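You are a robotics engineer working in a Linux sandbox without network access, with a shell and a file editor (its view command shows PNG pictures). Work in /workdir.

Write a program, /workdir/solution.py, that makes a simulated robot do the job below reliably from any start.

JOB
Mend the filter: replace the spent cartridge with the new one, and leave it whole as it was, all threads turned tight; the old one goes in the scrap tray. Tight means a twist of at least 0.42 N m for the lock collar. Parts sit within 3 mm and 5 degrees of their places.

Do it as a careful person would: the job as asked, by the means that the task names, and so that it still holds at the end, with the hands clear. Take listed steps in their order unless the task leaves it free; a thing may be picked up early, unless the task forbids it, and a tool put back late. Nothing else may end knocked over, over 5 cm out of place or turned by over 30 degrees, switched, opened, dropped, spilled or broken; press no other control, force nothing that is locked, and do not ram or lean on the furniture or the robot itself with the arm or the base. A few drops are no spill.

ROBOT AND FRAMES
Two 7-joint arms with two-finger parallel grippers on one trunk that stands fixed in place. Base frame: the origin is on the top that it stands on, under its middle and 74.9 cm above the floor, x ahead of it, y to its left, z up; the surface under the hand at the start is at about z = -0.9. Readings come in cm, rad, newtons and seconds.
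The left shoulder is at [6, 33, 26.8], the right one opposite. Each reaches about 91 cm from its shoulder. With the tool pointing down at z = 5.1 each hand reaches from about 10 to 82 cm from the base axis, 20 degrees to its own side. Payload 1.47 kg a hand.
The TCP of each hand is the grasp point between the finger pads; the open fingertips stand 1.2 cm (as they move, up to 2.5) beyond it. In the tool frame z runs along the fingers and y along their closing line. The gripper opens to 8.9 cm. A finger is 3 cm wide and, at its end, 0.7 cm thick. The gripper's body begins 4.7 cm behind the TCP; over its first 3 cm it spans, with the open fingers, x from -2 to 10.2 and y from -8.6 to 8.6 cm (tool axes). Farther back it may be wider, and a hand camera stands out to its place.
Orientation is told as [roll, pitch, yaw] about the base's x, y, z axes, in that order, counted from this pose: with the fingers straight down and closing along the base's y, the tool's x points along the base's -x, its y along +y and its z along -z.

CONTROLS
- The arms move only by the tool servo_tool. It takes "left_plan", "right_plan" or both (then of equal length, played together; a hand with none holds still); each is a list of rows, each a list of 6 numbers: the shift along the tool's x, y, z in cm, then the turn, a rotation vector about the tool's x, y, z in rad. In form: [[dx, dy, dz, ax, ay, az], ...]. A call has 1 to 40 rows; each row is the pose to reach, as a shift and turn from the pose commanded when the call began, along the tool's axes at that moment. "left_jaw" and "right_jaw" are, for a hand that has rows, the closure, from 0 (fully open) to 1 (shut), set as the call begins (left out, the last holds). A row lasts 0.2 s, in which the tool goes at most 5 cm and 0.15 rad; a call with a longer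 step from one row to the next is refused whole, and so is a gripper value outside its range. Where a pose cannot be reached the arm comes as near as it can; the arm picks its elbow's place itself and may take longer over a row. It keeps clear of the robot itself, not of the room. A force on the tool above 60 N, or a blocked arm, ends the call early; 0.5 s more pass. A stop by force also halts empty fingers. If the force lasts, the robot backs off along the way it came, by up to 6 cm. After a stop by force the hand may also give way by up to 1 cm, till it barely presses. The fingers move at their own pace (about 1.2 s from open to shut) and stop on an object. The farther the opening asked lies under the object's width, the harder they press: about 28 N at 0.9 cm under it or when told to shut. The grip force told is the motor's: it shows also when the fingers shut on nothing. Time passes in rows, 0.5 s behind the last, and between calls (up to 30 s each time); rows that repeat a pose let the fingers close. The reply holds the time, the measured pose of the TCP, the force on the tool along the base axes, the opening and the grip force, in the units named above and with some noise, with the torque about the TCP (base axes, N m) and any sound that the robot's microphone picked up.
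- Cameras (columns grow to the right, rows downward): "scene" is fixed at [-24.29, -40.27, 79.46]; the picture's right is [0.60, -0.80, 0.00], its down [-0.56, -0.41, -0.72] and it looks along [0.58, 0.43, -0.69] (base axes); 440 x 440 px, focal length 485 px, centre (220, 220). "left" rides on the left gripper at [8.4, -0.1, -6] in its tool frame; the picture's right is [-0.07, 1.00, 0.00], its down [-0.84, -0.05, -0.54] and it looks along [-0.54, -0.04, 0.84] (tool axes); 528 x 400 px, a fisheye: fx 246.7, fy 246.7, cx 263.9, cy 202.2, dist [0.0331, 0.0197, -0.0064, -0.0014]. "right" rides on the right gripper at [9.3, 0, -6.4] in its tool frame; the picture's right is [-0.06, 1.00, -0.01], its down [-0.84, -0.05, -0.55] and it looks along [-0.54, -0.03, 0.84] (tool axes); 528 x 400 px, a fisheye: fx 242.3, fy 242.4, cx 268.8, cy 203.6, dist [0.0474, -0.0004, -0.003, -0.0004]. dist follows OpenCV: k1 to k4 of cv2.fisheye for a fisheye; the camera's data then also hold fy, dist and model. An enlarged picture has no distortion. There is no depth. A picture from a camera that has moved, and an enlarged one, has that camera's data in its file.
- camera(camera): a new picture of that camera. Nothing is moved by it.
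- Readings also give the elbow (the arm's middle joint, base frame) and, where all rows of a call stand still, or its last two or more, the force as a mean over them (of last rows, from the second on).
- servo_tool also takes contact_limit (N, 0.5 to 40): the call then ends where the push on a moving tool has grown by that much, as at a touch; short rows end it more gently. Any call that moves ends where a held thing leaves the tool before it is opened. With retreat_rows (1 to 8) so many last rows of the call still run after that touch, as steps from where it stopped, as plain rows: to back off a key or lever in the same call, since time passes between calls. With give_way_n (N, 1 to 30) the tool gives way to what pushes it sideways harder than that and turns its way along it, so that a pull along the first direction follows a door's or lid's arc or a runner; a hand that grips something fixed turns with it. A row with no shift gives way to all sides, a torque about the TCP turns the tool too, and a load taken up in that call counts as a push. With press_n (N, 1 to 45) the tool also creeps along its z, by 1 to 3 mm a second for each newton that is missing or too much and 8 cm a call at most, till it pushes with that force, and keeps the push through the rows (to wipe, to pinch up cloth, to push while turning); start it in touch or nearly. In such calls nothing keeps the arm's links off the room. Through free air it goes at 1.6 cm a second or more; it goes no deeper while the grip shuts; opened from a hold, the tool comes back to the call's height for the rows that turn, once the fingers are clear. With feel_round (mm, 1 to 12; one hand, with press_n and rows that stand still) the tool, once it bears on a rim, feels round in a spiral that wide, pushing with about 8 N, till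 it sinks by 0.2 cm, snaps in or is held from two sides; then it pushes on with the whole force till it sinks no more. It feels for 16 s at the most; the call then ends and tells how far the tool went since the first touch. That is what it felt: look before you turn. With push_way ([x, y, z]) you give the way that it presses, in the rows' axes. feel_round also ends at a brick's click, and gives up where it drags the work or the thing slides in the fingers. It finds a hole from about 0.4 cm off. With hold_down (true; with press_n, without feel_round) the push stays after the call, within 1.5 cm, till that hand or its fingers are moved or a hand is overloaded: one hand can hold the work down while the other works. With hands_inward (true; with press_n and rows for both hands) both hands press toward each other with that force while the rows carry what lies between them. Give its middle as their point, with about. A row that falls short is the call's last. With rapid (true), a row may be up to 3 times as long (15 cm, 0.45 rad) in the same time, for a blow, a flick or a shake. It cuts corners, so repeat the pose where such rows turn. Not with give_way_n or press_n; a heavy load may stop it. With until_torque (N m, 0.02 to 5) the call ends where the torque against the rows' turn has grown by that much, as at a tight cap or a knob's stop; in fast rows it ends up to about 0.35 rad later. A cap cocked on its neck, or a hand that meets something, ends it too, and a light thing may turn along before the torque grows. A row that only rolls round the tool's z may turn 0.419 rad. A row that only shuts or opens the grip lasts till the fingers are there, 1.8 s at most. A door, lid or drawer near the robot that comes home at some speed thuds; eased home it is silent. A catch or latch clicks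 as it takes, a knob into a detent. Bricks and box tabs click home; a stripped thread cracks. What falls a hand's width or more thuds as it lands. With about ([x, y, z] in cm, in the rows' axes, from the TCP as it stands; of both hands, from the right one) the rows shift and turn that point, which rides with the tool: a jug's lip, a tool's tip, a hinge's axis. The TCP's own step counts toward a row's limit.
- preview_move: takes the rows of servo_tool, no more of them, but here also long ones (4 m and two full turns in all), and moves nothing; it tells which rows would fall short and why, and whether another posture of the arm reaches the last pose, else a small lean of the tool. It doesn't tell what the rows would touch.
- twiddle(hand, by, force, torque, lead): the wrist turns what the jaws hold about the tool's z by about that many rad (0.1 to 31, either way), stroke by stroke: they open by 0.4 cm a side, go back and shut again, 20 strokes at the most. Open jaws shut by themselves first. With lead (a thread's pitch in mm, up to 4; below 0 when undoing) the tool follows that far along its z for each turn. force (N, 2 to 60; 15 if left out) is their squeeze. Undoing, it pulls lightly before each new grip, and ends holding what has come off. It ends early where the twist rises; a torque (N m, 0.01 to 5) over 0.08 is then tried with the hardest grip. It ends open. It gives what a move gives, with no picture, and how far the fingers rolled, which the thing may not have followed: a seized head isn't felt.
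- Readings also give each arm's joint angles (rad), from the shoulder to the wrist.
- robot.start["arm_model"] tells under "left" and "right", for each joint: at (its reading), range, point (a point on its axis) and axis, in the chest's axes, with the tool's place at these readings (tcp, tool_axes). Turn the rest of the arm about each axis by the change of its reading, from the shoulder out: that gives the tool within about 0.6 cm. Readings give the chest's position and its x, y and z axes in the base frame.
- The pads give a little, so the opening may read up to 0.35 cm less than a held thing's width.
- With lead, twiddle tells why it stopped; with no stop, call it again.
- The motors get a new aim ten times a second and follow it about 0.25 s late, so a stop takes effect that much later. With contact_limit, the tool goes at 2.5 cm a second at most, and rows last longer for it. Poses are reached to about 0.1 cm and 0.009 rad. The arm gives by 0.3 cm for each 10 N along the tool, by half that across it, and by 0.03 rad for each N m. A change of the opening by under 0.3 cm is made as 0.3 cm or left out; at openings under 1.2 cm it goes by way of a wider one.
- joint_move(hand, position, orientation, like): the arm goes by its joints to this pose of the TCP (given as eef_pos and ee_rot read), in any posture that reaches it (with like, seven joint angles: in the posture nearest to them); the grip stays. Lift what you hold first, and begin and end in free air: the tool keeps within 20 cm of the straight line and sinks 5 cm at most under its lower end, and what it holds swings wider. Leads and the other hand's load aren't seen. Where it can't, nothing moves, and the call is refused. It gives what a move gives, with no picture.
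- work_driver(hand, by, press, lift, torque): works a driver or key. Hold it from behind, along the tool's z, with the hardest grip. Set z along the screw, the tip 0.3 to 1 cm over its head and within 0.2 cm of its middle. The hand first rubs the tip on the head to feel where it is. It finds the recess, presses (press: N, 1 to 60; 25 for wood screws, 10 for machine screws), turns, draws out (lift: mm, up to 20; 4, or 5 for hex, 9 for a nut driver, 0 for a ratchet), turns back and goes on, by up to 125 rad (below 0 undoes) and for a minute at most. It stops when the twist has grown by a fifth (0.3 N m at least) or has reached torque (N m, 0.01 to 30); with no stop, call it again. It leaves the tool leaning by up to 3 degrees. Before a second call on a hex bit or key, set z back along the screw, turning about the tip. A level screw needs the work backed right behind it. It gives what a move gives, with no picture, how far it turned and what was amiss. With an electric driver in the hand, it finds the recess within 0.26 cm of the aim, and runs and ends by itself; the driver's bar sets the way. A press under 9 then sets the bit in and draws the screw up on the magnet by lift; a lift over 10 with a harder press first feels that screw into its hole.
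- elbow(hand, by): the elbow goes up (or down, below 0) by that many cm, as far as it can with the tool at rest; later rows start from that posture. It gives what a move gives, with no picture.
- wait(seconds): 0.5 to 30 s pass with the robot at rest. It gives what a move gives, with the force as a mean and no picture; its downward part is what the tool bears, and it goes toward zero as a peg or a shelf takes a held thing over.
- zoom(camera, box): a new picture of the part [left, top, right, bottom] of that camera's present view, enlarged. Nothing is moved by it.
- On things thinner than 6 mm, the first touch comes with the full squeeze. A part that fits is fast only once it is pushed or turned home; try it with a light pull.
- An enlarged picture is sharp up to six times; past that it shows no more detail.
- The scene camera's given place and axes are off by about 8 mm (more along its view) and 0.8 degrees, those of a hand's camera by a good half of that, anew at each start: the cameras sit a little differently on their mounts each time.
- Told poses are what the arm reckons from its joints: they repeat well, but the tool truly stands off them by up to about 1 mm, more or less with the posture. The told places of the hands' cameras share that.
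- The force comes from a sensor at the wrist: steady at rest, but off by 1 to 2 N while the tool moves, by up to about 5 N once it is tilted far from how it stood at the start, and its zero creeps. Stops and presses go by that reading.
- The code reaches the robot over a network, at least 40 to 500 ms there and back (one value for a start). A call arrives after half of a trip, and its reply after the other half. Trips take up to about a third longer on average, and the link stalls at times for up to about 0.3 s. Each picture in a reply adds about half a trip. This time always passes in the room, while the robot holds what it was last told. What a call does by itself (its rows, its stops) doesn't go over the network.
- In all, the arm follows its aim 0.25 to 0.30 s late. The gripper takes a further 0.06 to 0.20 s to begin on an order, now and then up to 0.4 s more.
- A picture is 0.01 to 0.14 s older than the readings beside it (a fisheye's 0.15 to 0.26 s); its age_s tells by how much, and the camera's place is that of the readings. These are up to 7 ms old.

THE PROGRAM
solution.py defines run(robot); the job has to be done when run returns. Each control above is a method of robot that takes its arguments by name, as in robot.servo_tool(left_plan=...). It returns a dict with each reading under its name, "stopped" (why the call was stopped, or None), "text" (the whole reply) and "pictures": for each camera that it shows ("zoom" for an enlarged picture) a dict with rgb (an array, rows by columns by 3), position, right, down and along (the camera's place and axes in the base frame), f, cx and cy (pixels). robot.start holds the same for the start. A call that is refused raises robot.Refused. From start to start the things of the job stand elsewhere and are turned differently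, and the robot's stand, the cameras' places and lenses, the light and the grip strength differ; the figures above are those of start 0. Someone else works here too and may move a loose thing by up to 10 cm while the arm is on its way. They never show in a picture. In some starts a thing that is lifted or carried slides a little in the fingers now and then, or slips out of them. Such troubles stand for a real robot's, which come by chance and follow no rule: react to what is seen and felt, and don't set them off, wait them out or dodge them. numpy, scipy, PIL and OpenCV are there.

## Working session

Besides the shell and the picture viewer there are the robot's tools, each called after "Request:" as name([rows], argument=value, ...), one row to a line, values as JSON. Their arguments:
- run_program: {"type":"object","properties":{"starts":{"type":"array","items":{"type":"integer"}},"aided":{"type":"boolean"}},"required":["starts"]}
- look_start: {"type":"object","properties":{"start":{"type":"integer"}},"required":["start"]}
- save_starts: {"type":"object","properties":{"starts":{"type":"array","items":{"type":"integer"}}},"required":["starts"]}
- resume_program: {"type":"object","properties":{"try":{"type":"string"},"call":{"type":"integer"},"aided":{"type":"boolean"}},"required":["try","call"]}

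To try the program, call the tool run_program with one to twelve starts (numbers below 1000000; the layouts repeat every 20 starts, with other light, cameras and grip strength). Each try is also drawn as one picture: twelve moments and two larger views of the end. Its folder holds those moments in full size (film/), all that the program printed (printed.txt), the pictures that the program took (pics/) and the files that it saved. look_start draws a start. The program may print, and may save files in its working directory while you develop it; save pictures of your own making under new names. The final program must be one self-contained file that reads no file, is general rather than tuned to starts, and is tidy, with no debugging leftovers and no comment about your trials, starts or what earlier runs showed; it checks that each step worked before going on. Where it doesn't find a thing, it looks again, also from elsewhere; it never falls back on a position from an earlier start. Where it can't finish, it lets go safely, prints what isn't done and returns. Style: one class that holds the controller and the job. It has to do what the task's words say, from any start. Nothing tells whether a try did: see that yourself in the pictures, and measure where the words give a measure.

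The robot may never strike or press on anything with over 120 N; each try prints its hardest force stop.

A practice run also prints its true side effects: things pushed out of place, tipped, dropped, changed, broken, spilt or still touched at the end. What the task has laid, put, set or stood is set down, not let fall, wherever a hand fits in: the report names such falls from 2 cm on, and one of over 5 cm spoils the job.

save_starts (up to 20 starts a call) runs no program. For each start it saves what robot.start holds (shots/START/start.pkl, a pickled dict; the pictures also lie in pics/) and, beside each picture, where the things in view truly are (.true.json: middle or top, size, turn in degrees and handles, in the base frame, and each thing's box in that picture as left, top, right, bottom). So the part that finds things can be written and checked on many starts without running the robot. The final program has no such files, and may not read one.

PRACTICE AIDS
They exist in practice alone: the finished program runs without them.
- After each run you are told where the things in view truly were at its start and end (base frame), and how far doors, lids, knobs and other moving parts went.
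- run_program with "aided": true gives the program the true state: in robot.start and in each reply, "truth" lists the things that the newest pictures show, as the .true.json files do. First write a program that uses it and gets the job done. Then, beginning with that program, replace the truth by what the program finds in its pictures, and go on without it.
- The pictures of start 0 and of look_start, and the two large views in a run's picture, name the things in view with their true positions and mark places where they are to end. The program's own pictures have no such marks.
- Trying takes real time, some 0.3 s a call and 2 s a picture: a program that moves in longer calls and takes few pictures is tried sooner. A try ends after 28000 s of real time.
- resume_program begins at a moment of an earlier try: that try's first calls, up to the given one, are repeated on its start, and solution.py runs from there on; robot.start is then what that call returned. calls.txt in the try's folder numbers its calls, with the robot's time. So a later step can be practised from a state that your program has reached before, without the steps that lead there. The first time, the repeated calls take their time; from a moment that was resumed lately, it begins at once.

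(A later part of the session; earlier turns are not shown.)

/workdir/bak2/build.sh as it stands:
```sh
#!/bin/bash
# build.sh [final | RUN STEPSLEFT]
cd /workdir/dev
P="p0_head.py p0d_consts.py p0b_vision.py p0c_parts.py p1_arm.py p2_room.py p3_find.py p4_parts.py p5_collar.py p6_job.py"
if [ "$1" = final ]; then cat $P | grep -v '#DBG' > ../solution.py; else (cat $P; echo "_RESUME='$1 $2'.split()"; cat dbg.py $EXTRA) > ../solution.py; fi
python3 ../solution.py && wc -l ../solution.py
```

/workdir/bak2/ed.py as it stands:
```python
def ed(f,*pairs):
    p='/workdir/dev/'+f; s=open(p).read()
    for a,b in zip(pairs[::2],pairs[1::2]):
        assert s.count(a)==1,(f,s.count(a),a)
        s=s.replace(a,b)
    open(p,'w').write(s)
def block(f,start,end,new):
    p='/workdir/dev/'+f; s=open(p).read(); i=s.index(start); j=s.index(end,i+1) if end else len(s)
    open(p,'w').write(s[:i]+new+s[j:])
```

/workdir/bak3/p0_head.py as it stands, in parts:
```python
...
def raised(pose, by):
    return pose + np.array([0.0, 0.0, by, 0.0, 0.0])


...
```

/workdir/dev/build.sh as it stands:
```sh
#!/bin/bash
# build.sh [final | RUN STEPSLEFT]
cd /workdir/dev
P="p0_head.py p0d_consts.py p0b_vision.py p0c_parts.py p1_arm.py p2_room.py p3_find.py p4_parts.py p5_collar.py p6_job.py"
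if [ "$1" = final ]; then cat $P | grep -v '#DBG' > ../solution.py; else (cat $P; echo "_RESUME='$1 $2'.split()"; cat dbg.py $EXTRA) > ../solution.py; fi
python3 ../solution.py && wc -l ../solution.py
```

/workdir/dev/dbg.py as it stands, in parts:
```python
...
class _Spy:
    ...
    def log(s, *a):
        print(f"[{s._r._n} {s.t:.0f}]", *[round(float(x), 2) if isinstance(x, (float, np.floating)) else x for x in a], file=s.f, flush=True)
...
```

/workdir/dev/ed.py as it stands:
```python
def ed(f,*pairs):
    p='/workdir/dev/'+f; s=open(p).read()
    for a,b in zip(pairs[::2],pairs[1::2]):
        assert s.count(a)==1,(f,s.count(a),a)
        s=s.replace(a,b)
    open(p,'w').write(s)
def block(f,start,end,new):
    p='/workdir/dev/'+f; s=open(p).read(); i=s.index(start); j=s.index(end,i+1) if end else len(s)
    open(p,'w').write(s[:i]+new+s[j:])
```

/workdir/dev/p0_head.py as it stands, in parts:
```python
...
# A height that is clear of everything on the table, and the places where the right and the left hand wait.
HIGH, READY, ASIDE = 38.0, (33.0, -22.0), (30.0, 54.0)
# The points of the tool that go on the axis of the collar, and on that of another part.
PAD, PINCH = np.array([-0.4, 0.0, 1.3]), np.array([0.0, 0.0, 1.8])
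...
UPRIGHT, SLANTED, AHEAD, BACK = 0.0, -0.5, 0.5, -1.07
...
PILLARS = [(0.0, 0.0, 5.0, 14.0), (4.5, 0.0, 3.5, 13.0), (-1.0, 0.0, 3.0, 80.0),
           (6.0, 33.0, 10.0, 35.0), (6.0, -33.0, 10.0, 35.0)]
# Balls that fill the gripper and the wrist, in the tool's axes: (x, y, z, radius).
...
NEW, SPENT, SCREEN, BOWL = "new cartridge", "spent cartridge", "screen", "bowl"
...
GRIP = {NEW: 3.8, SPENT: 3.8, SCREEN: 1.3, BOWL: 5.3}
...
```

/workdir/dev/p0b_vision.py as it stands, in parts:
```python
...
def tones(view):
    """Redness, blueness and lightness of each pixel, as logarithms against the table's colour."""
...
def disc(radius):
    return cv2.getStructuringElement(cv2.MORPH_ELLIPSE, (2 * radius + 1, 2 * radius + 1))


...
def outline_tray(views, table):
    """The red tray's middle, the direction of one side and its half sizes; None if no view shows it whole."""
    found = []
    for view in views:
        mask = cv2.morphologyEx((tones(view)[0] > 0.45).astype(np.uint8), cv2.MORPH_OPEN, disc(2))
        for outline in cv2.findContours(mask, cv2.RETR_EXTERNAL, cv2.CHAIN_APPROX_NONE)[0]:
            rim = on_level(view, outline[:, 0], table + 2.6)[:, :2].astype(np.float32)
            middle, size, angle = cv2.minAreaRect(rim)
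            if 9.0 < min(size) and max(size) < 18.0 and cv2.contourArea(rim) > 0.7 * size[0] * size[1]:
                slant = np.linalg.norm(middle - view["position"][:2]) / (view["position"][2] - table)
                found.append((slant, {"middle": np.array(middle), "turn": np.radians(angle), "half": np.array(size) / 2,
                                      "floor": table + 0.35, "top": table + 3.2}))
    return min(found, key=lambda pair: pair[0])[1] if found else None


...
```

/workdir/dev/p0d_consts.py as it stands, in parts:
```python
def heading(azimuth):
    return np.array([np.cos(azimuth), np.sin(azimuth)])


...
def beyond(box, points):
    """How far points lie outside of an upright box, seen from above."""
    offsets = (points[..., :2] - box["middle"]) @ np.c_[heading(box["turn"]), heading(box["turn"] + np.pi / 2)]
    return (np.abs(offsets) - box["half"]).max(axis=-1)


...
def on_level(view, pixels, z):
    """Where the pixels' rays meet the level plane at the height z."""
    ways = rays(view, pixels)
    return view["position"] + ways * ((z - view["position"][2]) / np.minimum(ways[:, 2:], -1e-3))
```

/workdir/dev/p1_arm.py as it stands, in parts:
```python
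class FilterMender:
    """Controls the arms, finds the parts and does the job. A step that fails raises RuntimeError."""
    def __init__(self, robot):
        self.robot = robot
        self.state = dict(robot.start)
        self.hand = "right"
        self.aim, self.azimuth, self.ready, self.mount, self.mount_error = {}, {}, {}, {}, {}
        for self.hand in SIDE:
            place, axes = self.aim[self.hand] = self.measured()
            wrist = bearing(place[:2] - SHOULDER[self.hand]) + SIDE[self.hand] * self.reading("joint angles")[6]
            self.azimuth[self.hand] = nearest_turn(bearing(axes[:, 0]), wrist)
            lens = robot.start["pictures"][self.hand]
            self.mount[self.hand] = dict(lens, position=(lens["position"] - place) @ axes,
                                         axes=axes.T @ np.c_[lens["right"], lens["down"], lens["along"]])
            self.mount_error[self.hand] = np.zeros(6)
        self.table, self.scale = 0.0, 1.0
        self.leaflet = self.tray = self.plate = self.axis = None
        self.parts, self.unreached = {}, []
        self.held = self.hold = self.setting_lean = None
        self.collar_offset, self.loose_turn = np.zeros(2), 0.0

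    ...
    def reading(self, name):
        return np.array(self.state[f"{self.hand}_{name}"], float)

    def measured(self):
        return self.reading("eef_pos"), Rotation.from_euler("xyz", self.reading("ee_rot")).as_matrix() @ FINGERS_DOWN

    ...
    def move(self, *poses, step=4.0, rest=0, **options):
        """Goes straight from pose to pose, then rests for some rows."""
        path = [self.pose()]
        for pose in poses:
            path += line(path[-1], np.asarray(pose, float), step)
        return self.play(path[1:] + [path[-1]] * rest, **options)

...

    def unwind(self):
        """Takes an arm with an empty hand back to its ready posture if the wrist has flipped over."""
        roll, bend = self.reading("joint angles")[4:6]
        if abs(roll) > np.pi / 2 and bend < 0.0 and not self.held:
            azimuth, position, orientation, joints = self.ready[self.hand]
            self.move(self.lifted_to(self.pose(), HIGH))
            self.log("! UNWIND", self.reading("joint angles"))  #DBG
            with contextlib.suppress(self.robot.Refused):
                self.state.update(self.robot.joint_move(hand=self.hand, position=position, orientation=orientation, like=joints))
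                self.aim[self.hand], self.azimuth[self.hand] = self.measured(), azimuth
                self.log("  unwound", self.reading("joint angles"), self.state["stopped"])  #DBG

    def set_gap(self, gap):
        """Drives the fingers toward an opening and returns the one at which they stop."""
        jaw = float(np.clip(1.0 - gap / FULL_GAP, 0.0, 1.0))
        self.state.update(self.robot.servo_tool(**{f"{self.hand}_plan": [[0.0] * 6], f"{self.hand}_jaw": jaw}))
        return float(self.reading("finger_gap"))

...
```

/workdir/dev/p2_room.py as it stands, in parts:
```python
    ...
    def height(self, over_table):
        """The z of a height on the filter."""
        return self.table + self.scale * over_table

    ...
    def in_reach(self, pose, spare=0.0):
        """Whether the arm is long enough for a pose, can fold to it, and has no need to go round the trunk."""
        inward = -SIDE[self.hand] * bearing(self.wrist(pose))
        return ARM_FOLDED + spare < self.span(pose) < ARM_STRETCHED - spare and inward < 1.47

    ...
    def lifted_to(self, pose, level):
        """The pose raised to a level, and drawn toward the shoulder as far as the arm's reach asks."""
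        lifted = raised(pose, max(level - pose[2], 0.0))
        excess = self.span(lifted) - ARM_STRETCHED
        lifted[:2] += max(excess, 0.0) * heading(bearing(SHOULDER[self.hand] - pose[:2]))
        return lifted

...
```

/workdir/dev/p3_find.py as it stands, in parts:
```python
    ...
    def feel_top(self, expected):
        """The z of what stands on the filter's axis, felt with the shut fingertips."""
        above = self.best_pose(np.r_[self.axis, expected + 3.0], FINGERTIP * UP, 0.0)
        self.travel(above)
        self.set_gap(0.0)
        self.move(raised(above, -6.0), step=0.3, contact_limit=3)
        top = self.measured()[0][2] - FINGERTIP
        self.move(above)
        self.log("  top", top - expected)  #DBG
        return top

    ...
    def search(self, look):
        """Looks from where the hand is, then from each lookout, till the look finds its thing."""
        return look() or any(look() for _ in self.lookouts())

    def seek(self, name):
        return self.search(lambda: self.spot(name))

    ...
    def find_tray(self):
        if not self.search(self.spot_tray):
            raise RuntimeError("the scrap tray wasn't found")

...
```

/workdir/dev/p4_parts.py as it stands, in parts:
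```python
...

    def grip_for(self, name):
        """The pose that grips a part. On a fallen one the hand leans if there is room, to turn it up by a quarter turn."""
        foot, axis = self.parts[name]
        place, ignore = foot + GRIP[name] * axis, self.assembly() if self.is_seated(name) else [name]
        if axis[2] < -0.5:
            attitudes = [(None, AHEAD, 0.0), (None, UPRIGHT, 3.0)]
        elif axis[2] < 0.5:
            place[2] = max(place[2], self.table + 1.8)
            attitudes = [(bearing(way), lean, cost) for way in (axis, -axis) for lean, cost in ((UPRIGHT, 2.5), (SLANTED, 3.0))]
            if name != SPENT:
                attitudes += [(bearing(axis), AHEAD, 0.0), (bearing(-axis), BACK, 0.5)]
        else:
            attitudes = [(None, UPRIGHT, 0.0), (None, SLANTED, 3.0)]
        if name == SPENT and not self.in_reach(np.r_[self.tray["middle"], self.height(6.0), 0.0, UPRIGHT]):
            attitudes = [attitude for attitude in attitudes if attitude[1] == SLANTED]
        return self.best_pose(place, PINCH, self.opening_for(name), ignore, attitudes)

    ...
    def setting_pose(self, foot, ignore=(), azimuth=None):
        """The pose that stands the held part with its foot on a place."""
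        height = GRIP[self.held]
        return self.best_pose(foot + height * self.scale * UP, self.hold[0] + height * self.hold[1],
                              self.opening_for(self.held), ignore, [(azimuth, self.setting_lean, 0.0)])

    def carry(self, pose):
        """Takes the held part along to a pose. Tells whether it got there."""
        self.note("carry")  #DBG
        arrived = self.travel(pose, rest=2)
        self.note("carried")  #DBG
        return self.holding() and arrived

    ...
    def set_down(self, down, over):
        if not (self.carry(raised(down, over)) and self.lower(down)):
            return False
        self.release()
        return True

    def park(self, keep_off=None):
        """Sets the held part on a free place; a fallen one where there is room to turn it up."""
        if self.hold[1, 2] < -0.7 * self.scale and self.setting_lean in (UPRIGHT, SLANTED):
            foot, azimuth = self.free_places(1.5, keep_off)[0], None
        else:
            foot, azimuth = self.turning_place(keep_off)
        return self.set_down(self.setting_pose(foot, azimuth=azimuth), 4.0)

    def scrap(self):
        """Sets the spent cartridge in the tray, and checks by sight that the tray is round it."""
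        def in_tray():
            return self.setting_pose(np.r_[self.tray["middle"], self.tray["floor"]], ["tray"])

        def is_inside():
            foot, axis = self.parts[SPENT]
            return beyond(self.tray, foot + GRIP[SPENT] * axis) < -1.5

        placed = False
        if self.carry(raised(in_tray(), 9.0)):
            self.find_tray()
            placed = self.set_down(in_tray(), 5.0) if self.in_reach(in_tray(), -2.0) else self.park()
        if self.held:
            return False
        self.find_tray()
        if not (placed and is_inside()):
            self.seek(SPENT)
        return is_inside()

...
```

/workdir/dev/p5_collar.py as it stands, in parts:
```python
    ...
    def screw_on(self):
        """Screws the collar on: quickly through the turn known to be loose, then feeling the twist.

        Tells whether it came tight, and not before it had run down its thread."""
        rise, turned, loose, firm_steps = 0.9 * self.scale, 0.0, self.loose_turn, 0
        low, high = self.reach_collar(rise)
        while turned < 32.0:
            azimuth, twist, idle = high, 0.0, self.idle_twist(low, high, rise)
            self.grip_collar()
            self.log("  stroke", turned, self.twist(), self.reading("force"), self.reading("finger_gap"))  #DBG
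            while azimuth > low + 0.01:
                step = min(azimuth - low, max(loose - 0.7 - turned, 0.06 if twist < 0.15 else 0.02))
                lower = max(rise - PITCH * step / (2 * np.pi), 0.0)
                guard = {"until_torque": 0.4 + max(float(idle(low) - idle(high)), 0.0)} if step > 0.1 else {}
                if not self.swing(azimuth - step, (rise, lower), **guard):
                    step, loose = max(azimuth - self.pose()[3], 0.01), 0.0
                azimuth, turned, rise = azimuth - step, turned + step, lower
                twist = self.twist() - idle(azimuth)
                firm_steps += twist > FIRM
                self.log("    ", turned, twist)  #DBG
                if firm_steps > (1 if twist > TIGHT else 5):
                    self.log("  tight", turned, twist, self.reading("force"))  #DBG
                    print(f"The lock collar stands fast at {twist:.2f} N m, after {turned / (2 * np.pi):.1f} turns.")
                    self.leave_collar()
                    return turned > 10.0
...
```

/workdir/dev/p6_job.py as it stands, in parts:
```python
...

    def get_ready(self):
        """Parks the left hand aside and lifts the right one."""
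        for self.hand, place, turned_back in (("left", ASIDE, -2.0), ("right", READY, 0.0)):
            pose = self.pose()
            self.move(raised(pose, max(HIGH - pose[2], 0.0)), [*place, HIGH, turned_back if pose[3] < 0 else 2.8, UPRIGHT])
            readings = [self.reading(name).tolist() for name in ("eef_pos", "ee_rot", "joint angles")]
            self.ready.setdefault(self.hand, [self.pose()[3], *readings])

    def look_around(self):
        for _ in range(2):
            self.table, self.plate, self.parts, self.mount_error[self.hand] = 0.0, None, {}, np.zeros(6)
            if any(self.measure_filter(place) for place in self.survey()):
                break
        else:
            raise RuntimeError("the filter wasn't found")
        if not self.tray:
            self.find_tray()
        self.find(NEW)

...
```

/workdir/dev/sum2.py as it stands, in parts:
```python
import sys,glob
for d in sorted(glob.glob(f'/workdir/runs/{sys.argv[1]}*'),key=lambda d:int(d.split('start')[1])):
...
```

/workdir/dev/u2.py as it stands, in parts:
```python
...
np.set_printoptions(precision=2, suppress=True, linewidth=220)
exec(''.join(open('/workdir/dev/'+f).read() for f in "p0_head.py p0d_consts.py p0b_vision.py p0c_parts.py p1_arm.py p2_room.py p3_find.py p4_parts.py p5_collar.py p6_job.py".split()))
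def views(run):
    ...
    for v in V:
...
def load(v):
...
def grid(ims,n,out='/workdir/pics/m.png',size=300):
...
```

```bash
cd /workdir && cat > /tmp/e.py <<'E'
exec(open('dev/ed.py').read())
ed('p0_head.py','''HIGH, READY, ASIDE = 38.0, (33.0, -22.0), (30.0, 54.0)
''','''HIGH, READY, ASIDE = 38.0, (33.0, -22.0), (26.0, 60.0)
# The first six joint angles with which the waiting left arm's shoulder is turned out of the way.
ASIDE_JOINTS = [0.2, -0.5, -1.0, 2.1, -0.4, 1.5]
''','''(6.0, 33.0, 10.0, 35.0), (6.0, -33.0, 10.0, 35.0)]''','''(6.0, 33.0, 9.0, 80.0), (6.0, -33.0, 10.0, 35.0)]''')
block('p1_arm.py','    def unwind(self):','    def set_gap','''    def posture(self):
        """The working hand's azimuth, position and orientation, and its arm's joint angles."""
        return self.pose()[3], *(self.reading(name).tolist() for name in ("eef_pos", "ee_rot", "joint angles"))

    def take_posture(self, azimuth, position, orientation, joints):
        with contextlib.suppress(self.robot.Refused):
            self.state.update(self.robot.joint_move(hand=self.hand, position=position, orientation=orientation, like=joints))
            self.aim[self.hand], self.azimuth[self.hand] = self.measured(), azimuth
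            self.log("  posture", self.reading("joint angles"), self.state["stopped"])  #DBG

    def unwind(self):
        """Takes an arm with an empty hand back to its waiting posture if the wrist has flipped over."""
        roll, bend = self.reading("joint angles")[4:6]
        if abs(roll) > np.pi / 2 and bend < 0.0 and not self.held:
            self.log("! UNWIND", self.reading("joint angles"))  #DBG
            self.move(self.lifted_to(self.pose(), HIGH))
            self.take_posture(*self.waiting[self.hand])

''')
ed('p1_arm.py','self.azimuth, self.ready,','self.azimuth, self.waiting,')
block('p6_job.py','    def get_ready(self):','    def look_around','''    def get_ready(self):
        """Parks the left arm aside and lifts the right hand."""
        for self.hand, place, turned_back in (("left", ASIDE, -2.0), ("right", READY, 0.0)):
            pose = self.pose()
            self.move(raised(pose, max(HIGH - pose[2], 0.0)), [*place, HIGH, turned_back if pose[3] < 0 else 2.8, UPRIGHT])
            if self.hand == "left":
                *where, joints = self.posture()
                self.take_posture(*where, ASIDE_JOINTS + joints[6:])
            self.waiting.setdefault(self.hand, self.posture())

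''')
ed('p4_parts.py','''        if name == SPENT and not self.in_reach(np.r_[self.tray["middle"], self.height(6.0), 0.0, UPRIGHT]):
''','''        if name == SPENT and self.tray_is_awkward():
''','''    def grip_for(self, name):''','''    def tray_is_awkward(self):
        """Whether an upright hand can't get over the tray, or has failed to."""
        over = np.r_[self.tray["middle"], self.height(6.0), 0.0, UPRIGHT]
        failures = sum(np.linalg.norm(pose[:2] - over[:2]) < 4.0 and pose[4] == UPRIGHT for pose in self.unreached)
        return failures > 1 or not self.in_reach(over)

    def grip_for(self, name):''',
'''        placed = False
        if self.carry(raised(in_tray(), 9.0)):
            self.find_tray()
            placed = self.set_down(in_tray(), 5.0) if self.in_reach(in_tray(), -2.0) else self.park()
        if self.held:
            return False
''','''        def needs_new_grip():
            return self.held and self.setting_lean == UPRIGHT and self.tray_is_awkward()

        placed = False
        if self.carry(raised(in_tray(), 9.0)):
            self.find_tray()
            placed = not needs_new_grip() and self.set_down(in_tray(), 5.0)
        if needs_new_grip() and self.park() or self.held:
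            return False
''')
ed('p5_collar.py','''rise, turned, loose, firm_steps = 0.9 * self.scale, 0.0, self.loose_turn, 0''','''rise, turned, wary_till, firm_steps = 0.9 * self.scale, 0.0, 0.0, 0''',
'''                step = min(azimuth - low, max(loose - 0.7 - turned, 0.06 if twist < 0.15 else 0.02))
''','''                quick = self.loose_turn - 0.7 - turned if turned >= wary_till else 0.0
                step = min(azimuth - low, max(quick, 0.06) if twist < 0.15 else 0.02)
''','''                    step, loose = max(azimuth - self.pose()[3], 0.01), 0.0
''','''                    step = max(azimuth - self.pose()[3], 0.01)
                    wary_till = turned + step + 1.5
''')
E
python3 /tmp/e.py; cat > dev/x7.py <<'E'
_aw=FilterMender.tray_is_awkward; _sc=FilterMender.scrap; _S={}
def _sc2(self):
    _S['on']=True
    return _sc(self)
FilterMender.scrap=_sc2
FilterMender.tray_is_awkward=lambda self: _S.get('on') or _aw(self)
_cp=FilterMender.checkpoint
def _cp2(self,steps):
    _cp(self,steps)
    if len(steps)==3: raise RuntimeError('enough')
FilterMender.checkpoint=_cp2
E
EXTRA=x7.py dev/build.sh
```

```text
1312 ../solution.py
```

Request:
run_program(starts=[208,202,211,205], aided=true)

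```text
start 208: the program ran to its end; ended at 483 s after 218 calls; force stops 0; side effects: none; picture: runs/044_start208/film.png
truly, at the start (base frame, cm): new cartridge middle [39.5, -7.2, 3.6], turned 115.0 degrees; filter bowl middle [27.3, 13.2, 9.2], turned -79.0 degrees; lock collar middle [27.3, 13.2, 4.2], turned -79.0 degrees; scrap top [23.6, 32.7, -0.2], turned -97.0 degrees; leaflet middle [60.8, 8.3, 13.0], turned -70.0 degrees
truly, at the end (base frame, cm): new cartridge middle [27.3, 13.2, 7.4], turned 117.0 degrees; sediment screen middle [37.9, 4.3, 0.8], turned -129.0 degrees; filter bowl middle [21.3, -0.2, 4.2], turned -97.0 degrees; lock collar middle [21.3, -0.2, 0.3], turned -103.0 degrees; spent cartridge middle [23.1, 30.2, 4.0], turned -79.0 degrees; scrap top [23.6, 32.7, -0.2], turned -97.0 degrees; scrap tray middle [23.6, 32.7, 0.9], turned -97.0 degrees; leaflet middle [60.8, 8.3, 13.0], turned -70.0 degrees
Stopped: enough. Not done: put the screen back; put the bowl back; screw the lock collar tight.

start 202: the program ran to its end; ended at 436 s after 233 calls; force stops 0; side effects: none; picture: runs/044_start202/film.png
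truly, at the start (base frame, cm): new cartridge middle [26.8, -25.0, 3.3], turned 132.0 degrees; filter bowl middle [22.9, -4.0, 8.7], turned -85.0 degrees; lock collar middle [22.9, -4.0, 3.9], turned -85.0 degrees; scrap top [12.7, 6.8, -0.4], turned -87.0 degrees; leaflet middle [53.4, -10.4, 12.3], turned -103.0 degrees
truly, at the end (base frame, cm): new cartridge middle [22.9, -4.1, 7.0], turned 130.0 degrees; sediment screen middle [30.3, 18.5, 0.6], turned -115.0 degrees; filter bowl middle [33.5, 6.5, 3.9], turned -81.0 degrees; lock collar middle [33.5, 6.5, 0.1], turned 103.0 degrees; spent cartridge middle [12.9, 6.6, 3.7], turned 107.0 degrees; scrap top [12.7, 6.8, -0.4], turned -87.0 degrees; scrap tray middle [12.7, 6.8, 0.7], turned -87.0 degrees; leaflet middle [53.4, -10.4, 12.3], turned -103.0 degrees
Stopped: enough. Not done: put the screen back; put the bowl back; screw the lock collar tight.

start 211: the program ran to its end; ended at 476 s after 238 calls; force stops 0; side effects: none; picture: runs/044_start211/film.png
truly, at the start (base frame, cm): new cartridge middle [39.1, -3.8, 4.5], turned -116.0 degrees; filter bowl middle [29.2, 8.3, 10.5], turned -83.0 degrees; lock collar middle [29.2, 8.3, 5.2], turned -83.0 degrees; scrap top [27.2, 33.2, 0.3], turned -82.0 degrees; leaflet middle [56.4, 15.4, 12.9], turned -84.0 degrees; scrap tray middle [27.2, 33.2, 1.4], turned -82.0 degrees
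truly, at the end (base frame, cm): new cartridge middle [29.2, 8.3, 8.6], turned -156.0 degrees; sediment screen middle [24.7, -12.5, 1.5], turned -88.0 degrees; filter bowl middle [35.2, -5.1, 5.2], turned -83.0 degrees; lock collar middle [35.2, -5.1, 1.0], turned 6.0 degrees; spent cartridge middle [26.9, 32.1, 4.8], turned -64.0 degrees; scrap top [27.2, 33.2, 0.3], turned -82.0 degrees; leaflet middle [56.4, 15.4, 12.9], turned -84.0 degrees; scrap tray middle [27.2, 33.2, 1.4], turned -82.0 degrees
Stopped: enough. Not done: put the screen back; put the bowl back; screw the lock collar tight.

start 205: the program ran to its end; ended at 560 s after 236 calls; force stops 0; side effects: none; picture: runs/044_start205/film.png
truly, at the start (base frame, cm): new cartridge middle [43.8, -22.7, 4.2], turned 73.0 degrees; filter bowl middle [28.1, 0.6, 10.1], turned -76.0 degrees; lock collar middle [28.1, 0.6, 4.9], turned -76.0 degrees; scrap top [31.9, 15.5, 0.1], turned -79.0 degrees; scrap tray middle [31.9, 15.5, 1.2], turned -79.0 degrees; leaflet middle [58.3, 6.5, 14.1], turned -63.0 degrees
truly, at the end (base frame, cm): new cartridge middle [28.1, 0.6, 8.2], turned 71.0 degrees; sediment screen middle [17.6, -9.8, 1.3], turned -55.0 degrees; filter bowl middle [34.1, -12.8, 4.9], turned -89.0 degrees; lock collar middle [34.0, -12.9, 0.8], turned 34.0 degrees; spent cartridge middle [31.6, 14.8, 4.5], turned -114.0 degrees; scrap top [31.9, 15.5, 0.1], turned -79.0 degrees; scrap tray middle [31.9, 15.5, 1.2], turned -79.0 degrees; leaflet middle [58.3, 6.5, 14.1], turned -63.0 degrees
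Stopped: enough. Not done: put the screen back; put the bowl back; screw the lock collar tight.
```

```bash
cd /workdir && python3 dev/sum2.py 044; grep -h posture runs/044*/log.txt; python3 dev/sum.py 044 | cut -c1-240;  sed -n '/== 5/,/== 4/p' runs/044_start208/log.txt | cut -c1-170
```

```text
202:|9 |8 |7g |6g |5gg |4g |3
205:|9 |8 |7g |6g |5gg |4g |3
208:|9 |8 |7g |6g |5ggt |4g |3
211:|9g |8 |7g |6g |5ggt |4g |3
[3 4]   posture [ 0.26 -0.75 -0.74  2.01 -0.48  1.72 -2.4 ] None
[3 5]   posture [ 0.27 -0.76 -0.74  2.   -0.49  1.73 -2.4 ] None
[3 5]   posture [-0.07 -0.6  -0.59  2.03 -0.32  1.62  2.21] None
[3 5]   posture [ 0.27 -0.76 -0.74  2.01 -0.48  1.72 -2.4 ] None
044_start202 elb 9 pull 13 10.8 [0.1] tops [-0.14, -0.01] fits [-1.0, 0.11, 0.32, 0.43, 0.51, 0.41] sweep [-78.  20.] 
     195 carry REL [-0.08, -0.05, 0.05, 29.0]
044_start205 elb 5 pull 14 7.7 [0.1] tops [-0.14, -0.04] fits [-1.0, 0.19, 0.37, 0.0, -1.0, 0.37, 0.46, 0.39] sweep [-98. -12.] 
     199 carry REL [0.01, -0.07, 0.07, 28.0]
044_start208 elb 5 pull 11 6.4 [1.8] tops [-0.09, -0.03] fits [-1.0, 0.21, 0.41, 0.0, -1.0, 0.42, 0.47, 0.42] sweep [-89.   8.] 
     180 carry REL [-0.09, -0.02, 0.64, 27.0] 
     181 ! TIGHT -1.24 1.67 
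     183 carried REL [-0.17, 0.04, 0.58, 1.0] 
     186 lowered REL [-0.13, 0.01, 0.63, 1.0]
044_start211 elb 2 pull 12 9.7 [-0.6] tops [1.34, 0.02] fits [0.06, 0.0, 0.2, 0.39, 0.36, 0.37, 0.31, 0.39] sweep [-94.   4.] 
     191 ! TIGHT -0.22 5.63 
     200 carry REL [-0.04, -0.0, -0.02, 29.0]
[141 310] == 5 put the spent cartridge in the scrap tray call 140
[146 320]    gripped [27.29 13.34  8.64] F [-0.1 -0.1  0.4] gap 3.51 23.8 REL (array([-0.1 , -0.01,  0.01]), 0)
[147 324]       T spent cartridge [27.4, 13.1, 11.7] tilt 0 [7.5, 15.9]
[149 325]    carry [27.32 13.26 12.92] F [ 0.   0.2 -0.2] gap 3.51 23.6 REL (array([-0.13,  0.05, -0.01]), 0)
[150 328]       T spent cartridge [23.8, 32.3, 12.9] tilt 0 [8.6, 17.1]
[151 328]    carried [23.8  32.37 14.1 ] F [ 0.   0.2 -0.2] gap 3.51 24.2 REL (array([-0.  ,  0.05, -0.03]), 0)
[153 330]   tray {'middle': array([23.41, 32.65]), 'turn': np.float64(1.4459768959800818), 'half': array([6.46, 6.13]), 'floor': np.float64(-0.281063963381479), 'top': np
[154 330]    carry [23.8  32.37 14.1 ] F [-0.1  0.1 -0.2] gap 3.51 24.0 REL (array([-0.  ,  0.05, -0.03]), 0)
[155 336]       T spent cartridge [28.8, -10.8, 7.6] tilt 0 [3.4, 11.8]
[156 336]    carried [ 28.82 -10.68   8.82] F [0.2 0.4 0.2] gap 3.51 23.9 REL (array([-0.07,  0.04, -0.01]), 0)
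[158 342]       T spent cartridge [28.8, -10.7, 3.6] tilt 0 [-0.7, 7.8]
[158 342]   short [ 28.79 -10.67   1.46   1.07   0.  ] [ 28.83 -10.63   4.8    1.07  -0.  ] stopped in row 20 (right hand): TOUCH
[159 342]    lowered [ 28.83 -10.63   4.8 ] F [-0.4  0.3  0.3] gap 3.51 24.2 REL (array([-0.04,  0.01, -0.03]), 0)
[159 342]   left -0.01
[165 352]   fit spent cartridge 34 0.47 [ 28.85 -10.66  -0.63] [-0.    0.    0.96]
[166 354]   elbow -8.56 [  0.48 -42.4   54.52] [ 0.87 -0.54 -0.36  2.93  0.51  0.56 -1.55] [0.03 0.01 0.  ] None
[170 361]    gripped [ 28.96 -11.5    4.54] F [0.  0.1 0.9] gap 3.48 24.0 REL (array([-0.03,  0.02, -0.04]), 0)
[171 364]       T spent cartridge [28.8, -10.8, 6.0] tilt 0 [1.8, 10.3]
[173 365]    carry [ 28.9  -11.53   7.05] F [ 0.   0.1 -0.1] gap 3.48 24.1 REL (array([-0.14, -0.03,  0.02]), 0)
[174 372]       T spent cartridge [23.5, 32.6, 12.9] tilt 0 [8.6, 17.1]
[175 372]    carried [23.84 31.93 13.89] F [-0.1  0.1 -0.3] gap 3.48 24.8 REL (array([-0.09,  0.01, -0.02]), 0)
[177 373]   tray None
[178 382]       T spent cartridge [27.8, -21.9, 36.1] tilt 27 [31.2, 41.0]
[179 382]   tray {'middle': array([23.13, 30.11]), 'turn': np.float64(1.4740263738452324), 'half': array([6.36, 6.02]), 'floor': np.float64(-0.281063963381479), 'top': np
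[180 382]    carry [ 27.99 -21.93  37.99] F [ 0.   0.2 -0.4] gap 3.48 23.7 REL (array([-0.09, -0.02,  0.64]), 27)
[181 384]   elbow -16.62 [ -5.  -45.9  51.3] [ 0.81 -0.78 -0.19  2.23 -0.14  1.68 -2.25] [ 0.03 -0.04 -0.02] None
[181 384] ! TIGHT -1.24 1.67
[182 418]       T spent cartridge [23.0, 30.2, 8.3] tilt 1 [4.0, 12.6]
[183 418]    carried [23.76 29.48  9.85] F [-0.1  0.1  0. ] gap 3.48 24.3 REL (array([-0.17,  0.04,  0.58]), 1)
[185 424]       T spent cartridge [23.1, 30.3, 4.0] tilt 1 [-0.3, 8.3]
[185 424]   short [23.72 29.51  1.84  2.36 -0.5 ] [23.82 29.56  5.58  2.35 -0.5 ] stopped in row 18 (right hand): TOUCH
[186 424]    lowered [23.82 29.56  5.58] F [0.  0.  0.9] gap 3.48 24.2 REL (array([-0.13,  0.01,  0.63]), 1)
[186 424]   left 0.69
[191 429]   tray {'middle': array([23.5 , 32.74]), 'turn': np.float64(1.4519366510255156), 'half': array([6.44, 6.09]), 'floor': np.float64(-0.281063963381479), 'top': np
[191 429] == 4 put the new cartridge in call 190
```

```bash
cd /workdir && grep -c 'tray None' runs/03[1-4]*/log.txt | grep -v ':0'; grep -E 'plate|top' runs/044_start211/log.txt | head -3 | cut -c1-200; cat > /tmp/e.py <<'E'
exec(open('dev/ed.py').read())
block('p4_parts.py','    def scrap(self):','    def press_home','''    def scrap(self):
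        """Sets the spent cartridge in the tray, and checks by sight that the tray is round it.

        If the upright hand doesn't get there, the cartridge is parked to be gripped at a slant."""
        def in_tray():
            return self.setting_pose(np.r_[self.tray["middle"], self.tray["floor"]], ["tray"])

        def is_inside():
            foot, axis = self.parts[SPENT]
            return beyond(self.tray, foot + GRIP[SPENT] * axis) < -1.5

        def needs_new_grip():
            return self.held and self.setting_lean == UPRIGHT and self.tray_is_awkward()

        viewpoint, placed = raised(in_tray(), 9.0), False
        viewpoint[:2] += 18.0 * viewpoint[4] * heading(viewpoint[3])
        if self.carry(viewpoint):
            self.find_tray()
            placed = not needs_new_grip() and self.set_down(in_tray(), 5.0)
        if (needs_new_grip() and self.park()) or self.held:
            return False
        self.find_tray()
        if not (placed and is_inside()):
            self.seek(SPENT)
        return is_inside()

''')
E
python3 /tmp/e.py; sed -i 's/len(steps)==3/len(steps)==4/' dev/x7.py; EXTRA=x7.py dev/build.sh 044_start208 5
```

```text
runs/032_start92/log.txt:1
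runs/032_start94/log.txt:1
runs/032_start95/log.txt:1
runs/033_start100/log.txt:1
runs/033_start104/log.txt:1
runs/033_start106/log.txt:1
runs/034_start100/log.txt:1
runs/034_start104/log.txt:1
runs/034_start110/log.txt:1
runs/034_start111/log.txt:1
runs/034_start113/log.txt:1
[25 42]   short [29.12  8.43 13.86 -1.04  0.  ] [29.1   8.48 18.19 -1.04 -0.  ] stopped in row 8 (right hand): TOUCH
[26 43]   top 1.34
[26 43] plate [29.13  8.43 -0.02  1.69  1.02] [ 0.63 -0.06 -0.51  0.    0.    0.  ] 14 15
1315 ../solution.py
```

Request:
resume_program(try="044_start208", call=140, aided=true)

```text
start 208: the program ran to its end; ended at 393 s after 50 calls; force stops 0; side effects: none; picture: runs/045_start208/film.png
truly, at the start (base frame, cm): new cartridge middle [39.5, -7.2, 3.6], turned 115.0 degrees; filter bowl middle [27.3, 13.2, 9.2], turned -79.0 degrees; lock collar middle [27.3, 13.2, 4.2], turned -79.0 degrees; scrap top [23.6, 32.7, -0.2], turned -97.0 degrees; leaflet middle [60.8, 8.3, 13.0], turned -70.0 degrees
truly, at the end (base frame, cm): new cartridge middle [39.5, -7.2, 3.6], turned 115.0 degrees; sediment screen middle [37.9, 4.3, 0.8], turned -129.0 degrees; filter bowl middle [21.3, -0.2, 4.2], turned -97.0 degrees; lock collar middle [21.3, -0.2, 0.3], turned -103.0 degrees; spent cartridge middle [23.5, 32.8, 4.0], turned -96.0 degrees; scrap top [23.6, 32.7, -0.2], turned -97.0 degrees; scrap tray middle [23.6, 32.7, 0.9], turned -97.0 degrees
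Stopped: enough. Not done: put the new cartridge in; put the screen back; put the bowl back; screw the lock collar tight.
```

```bash
cd /workdir && tail -18 runs/045_start208/log.txt | cut -c1-170; dev/build.sh final; rm -rf bak3 && mkdir bak3 && cp dev/p*.py bak3/
```

```text
[25 352]   fit spent cartridge 8 0.47 [ 28.8  -10.75  -0.63] [-0.    0.    0.96]
[26 354]   elbow -8.76 [  0.5  -42.6   54.41] [ 0.88 -0.54 -0.36  2.93  0.51  0.56 -1.54] [0.03 0.   0.02] None
[29 361]       T spent cartridge [28.9, -10.8, 3.6] tilt 0 [-0.7, 7.8]
[30 361]    gripped [ 28.94 -11.6    4.59] F [ 0.7 -0.2  0.5] gap 3.48 24.4 REL (array([-0.04,  0.04, -0.05]), 0)
[31 364]       T spent cartridge [28.8, -10.8, 6.0] tilt 0 [1.8, 10.3]
[33 365]    carry [ 28.89 -11.61   7.04] F [ 0.2  0.  -0.5] gap 3.48 24.0 REL (array([-0.05, -0.01,  0.01]), 0)
[34 371]       T spent cartridge [27.6, 24.6, 12.9] tilt 0 [8.7, 17.2]
[35 371]    carried [27.94 23.93 13.98] F [ 0.1  0.  -0.1] gap 3.48 23.8 REL (array([-0.13,  0.02,  0.01]), 0)
[37 372]   tray {'middle': array([23.49, 32.78]), 'turn': np.float64(1.4476203326887698), 'half': array([6.48, 6.1 ]), 'floor': np.float64(-0.281063963381479), 'top': np.
[38 372]    carry [27.95 23.93 13.98] F [ 0.1 -0.1  0. ] gap 3.48 24.3 REL (array([-0.13,  0.01,  0.01]), 0)
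[39 376]       T spent cartridge [23.5, 32.7, 9.0] tilt 0 [4.7, 13.2]
[40 376]    carried [23.82 31.99  9.99] F [ 0.  -0.1 -0.4] gap 3.48 24.4 REL (array([-0.07,  0.05, -0.06]), 0)
[42 382]       T spent cartridge [23.5, 32.8, 4.0] tilt 0 [-0.2, 8.2]
[42 382]   short [23.88 32.02  1.88  2.06 -0.5 ] [23.87 32.06  5.01  2.06 -0.5 ] stopped in row 22 (right hand): TOUCH
[43 382]    lowered [23.87 32.06  5.01] F [-0.2  0.5  0.5] gap 3.48 23.9 REL (array([-0.03,  0.02, -0.01]), 0)
[43 382]   left 0.07
[48 388]   tray {'middle': array([23.53, 32.69]), 'turn': np.float64(1.449059904416012), 'half': array([6.46, 6.11]), 'floor': np.float64(-0.281063963381479), 'top': np.f
[48 388] == 4 put the new cartridge in call 47
1207 ../solution.py
```

```bash
cd /workdir && for f in runs/0{2[3-6],3[1-4],4[14]}*/log.txt; do grep -m1 -A0 '   top ' $f | awk '$1<"[45" && length($1)==3 {print $NF}'; done | sort -n | tr '\n' ' '; echo; for f in runs/0{26,3[1-4]}*/log.txt; do awk '/==/{s=$4} /tray None/{print FILENAME, s}' $f; done
```

```text
-1.04 -0.97 -0.62 -0.53 -0.51 -0.5 -0.42 -0.4 -0.37 -0.34 -0.27 -0.22 -0.21 -0.21 -0.2 -0.2 -0.2 -0.18 -0.18 -0.17 -0.15 -0.14 -0.14 -0.14 -0.13 -0.13 -0.13 -0.12 -0.11 -0.11 -0.1 -0.1 -0.09 -0.08 -0.08 -0.08 -0.07 -0.07 -0.06 -0.05 -0.04 -0.02 -0.01 -0.0 -0.0 0.0 0.08 0.09 0.1 0.14 0.15 0.39 0.45 0.45 0.47 0.48 0.57 0.59 0.62 0.62 0.65 0.67 0.76 0.77 0.78 1.34 
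runs/026_start75/log.txt 5
runs/032_start92/log.txt 5
runs/032_start94/log.txt 5
runs/032_start95/log.txt 5
runs/033_start100/log.txt 7
runs/033_start104/log.txt 7
runs/033_start106/log.txt 5
runs/034_start100/log.txt 7
runs/034_start104/log.txt 7
runs/034_start110/log.txt 7
runs/034_start111/log.txt 7
runs/034_start113/log.txt 7
```

```bash
cd /workdir && cat > /tmp/a.py <<'E'
exec(open('/workdir/dev/u2.py').read())
import re
ims=[]
for r in ('026_start75','032_start92','032_start94','032_start95','033_start106'):
    L=open(f'/workdir/runs/{r}/log.txt').read(); n=int(re.search(r'\[(\d+) \d+\]   tray None',L).group(1))
    v=load([v for v in views(r) if v['n']==n][0]); tb=v['plate'][2]
    mask=cv2.morphologyEx((tones(v)[0] > 0.45).astype(np.uint8), cv2.MORPH_OPEN, disc(2))
    for outline in cv2.findContours(mask, cv2.RETR_EXTERNAL, cv2.CHAIN_APPROX_NONE)[0]:
        rim = on_level(v, outline[:, 0], tb + 2.6)[:, :2].astype(np.float32); m,s,a=cv2.minAreaRect(rim)
        if min(s)>3: print(r,np.array(m),np.array(s),cv2.contourArea(rim)/s[0]/s[1],cv2.contourArea(cv2.convexHull(rim))/s[0]/s[1])
    ims+=[v['rgb'],mask.astype(float)]
grid(ims,4,size=400)
E
python3 /tmp/a.py
```

```text
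026_start75 [19.69 12.15] [11.64 12.95] 0.6589867723149386 0.9837192400754033
032_start92 [23.98 18.91] [10.4  12.29] 0.6889833030431984 0.8988327121796973
032_start94 [23.8   6.59] [13.68 10.51] 0.6688195491486606 0.9828461492278286
032_start95 [19.75 12.11] [11.63 12.88] 0.6796808788068377 0.9825683781143695
033_start106 [29.08 32.74] [11.49 12.4 ] 0.6969334000456255 0.9753368498491047
```

View /workdir/pics/m.png

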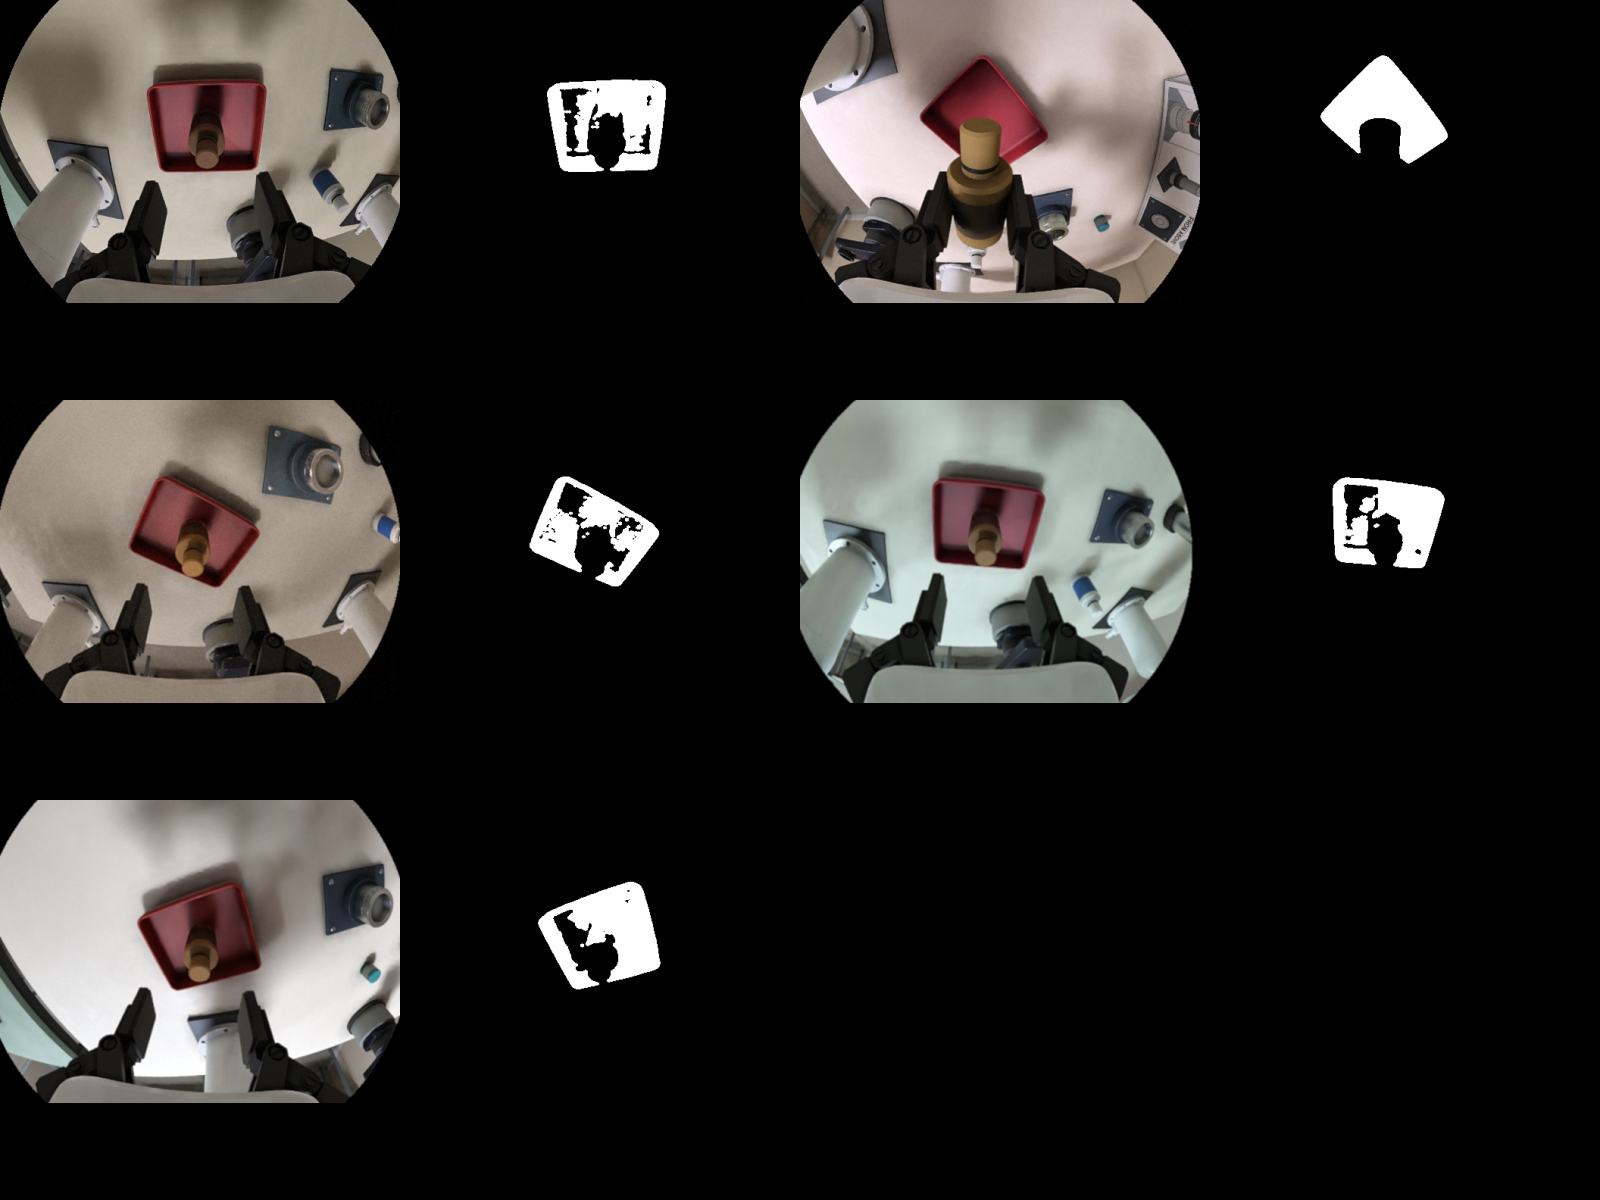

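```bash
cd /workdir && cat > /tmp/e.py <<'E'
exec(open('dev/ed.py').read())
ed('p0b_vision.py','''            rim = on_level(view, outline[:, 0], table + 2.6)[:, :2].astype(np.float32)
''','''            rim = cv2.convexHull(on_level(view, outline[:, 0], table + 2.6)[:, :2].astype(np.float32))
''','cv2.contourArea(rim) > 0.7 *','cv2.contourArea(rim) > 0.78 *')
ed('p3_find.py','expected + 3.0]','expected + 3.5]','raised(above, -6.0)','raised(above, -7.0)')
E
python3 /tmp/e.py; cat > /tmp/a.py <<'E'
exec(open('/workdir/dev/u2.py').read())
import re
for d in sorted(glob.glob('/workdir/runs/03[1-4]*')):
    r=os.path.basename(d); L=open(d+'/log.txt').read(); V=views(r); o=[]
    t=np.array(eval(re.search(r'T scrap tray (\[.*?\])',L).group(1)))[:2]
    x=outline_tray([load(v) for v in V[:3]],0.0); o.append(x and round(float(np.linalg.norm(x['middle']-t)),1))
    for n in re.findall(r'\[(\d+) \d+\]   tray ',L):
        v=load([v for v in V if v['n']==int(n)][0]); x=outline_tray([v],v['plate'][2]); o.append(x and round(float(np.linalg.norm(x['middle']-t)),1))
    print(r,o)
E
python3 /tmp/a.py; dev/build.sh final;  cp dev/p*.py bak3/
```

```text
031_start72 [0.2, 0.1, 0.1]
031_start74 [0.2, 0.2, 0.2]
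031_start76 [1.4, 0.3, 0.2]
031_start83 [0.9, 0.0, 0.1]
031_start84 [0.3, 0.2, 0.2]
031_start85 [0.4, 0.2, 0.1]
031_start86 [1.4, 0.1, 0.1]
031_start87 [0.6, 0.1, 0.1]
031_start88 [1.1, 0.0, 0.0]
031_start89 [0.1, 0.1, 0.1]
031_start90 [0.3, 0.1, 0.1]
031_start91 [0.7, 0.3, 0.3]
032_start92 [0.0, 3.8, 3.8, 2.9, 3.8]
032_start93 [0.7, 0.2, 0.2]
032_start94 [0.8, 0.2, 0.2, 0.8]
032_start95 [0.5, 0.3, 0.3, 0.8]
032_start96 [1.0, 12.4, 12.6, 12.3, 12.7, 12.4, 12.6, 12.3, 12.6, 12.3, 12.7, 12.3, 12.6, 12.2, 12.6, 12.4]
032_start97 [1.1, 0.3, 0.4]
032_start98 [1.2, 0.3, 0.3]
032_start99 [0.2, 0.1, 0.1]
033_start100 [1.1, None, 1.0, 0.3, 0.7, 0.7]
033_start101 [0.8, 0.9, 0.2, 0.1]
033_start102 [0.4, 1.2, 0.2, 0.1]
033_start103 [0.3, 1.9, 0.2, 0.3]
033_start104 [0.7, None, 0.7, 0.1, 0.1]
033_start105 [0.9, 0.8, 0.1, 0.1]
033_start106 [1.2, 0.8, 0.1, 0.1, 0.8]
033_start107 [0.7, 0.8, 0.2, 0.1]
033_start94 [0.7, 1.8, 0.2, 0.2]
033_start96 [0.9, 1.3, 0.0, 0.1]
034_start100 [1.1, None, 1.1]
034_start101 [0.7, 0.9, 0.4, 0.4, 0.3]
034_start104 [0.7, None, 0.7, 0.1, 0.1]
034_start106 [1.2, 0.7, 0.2]
034_start108 [0.9, 0.7, 0.1, 0.1, 0.1]
034_start109 [0.3, 1.1]
034_start110 [0.4, None, 1.0, 0.2, 0.1]
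034_start111 [0.6, None, 1.8, 0.0, 0.1]
034_start112 [0.4, 1.5, 0.1, 0.1]
034_start113 [0.6, None, 1.3, 0.1, 0.1]
1207 ../solution.py
```

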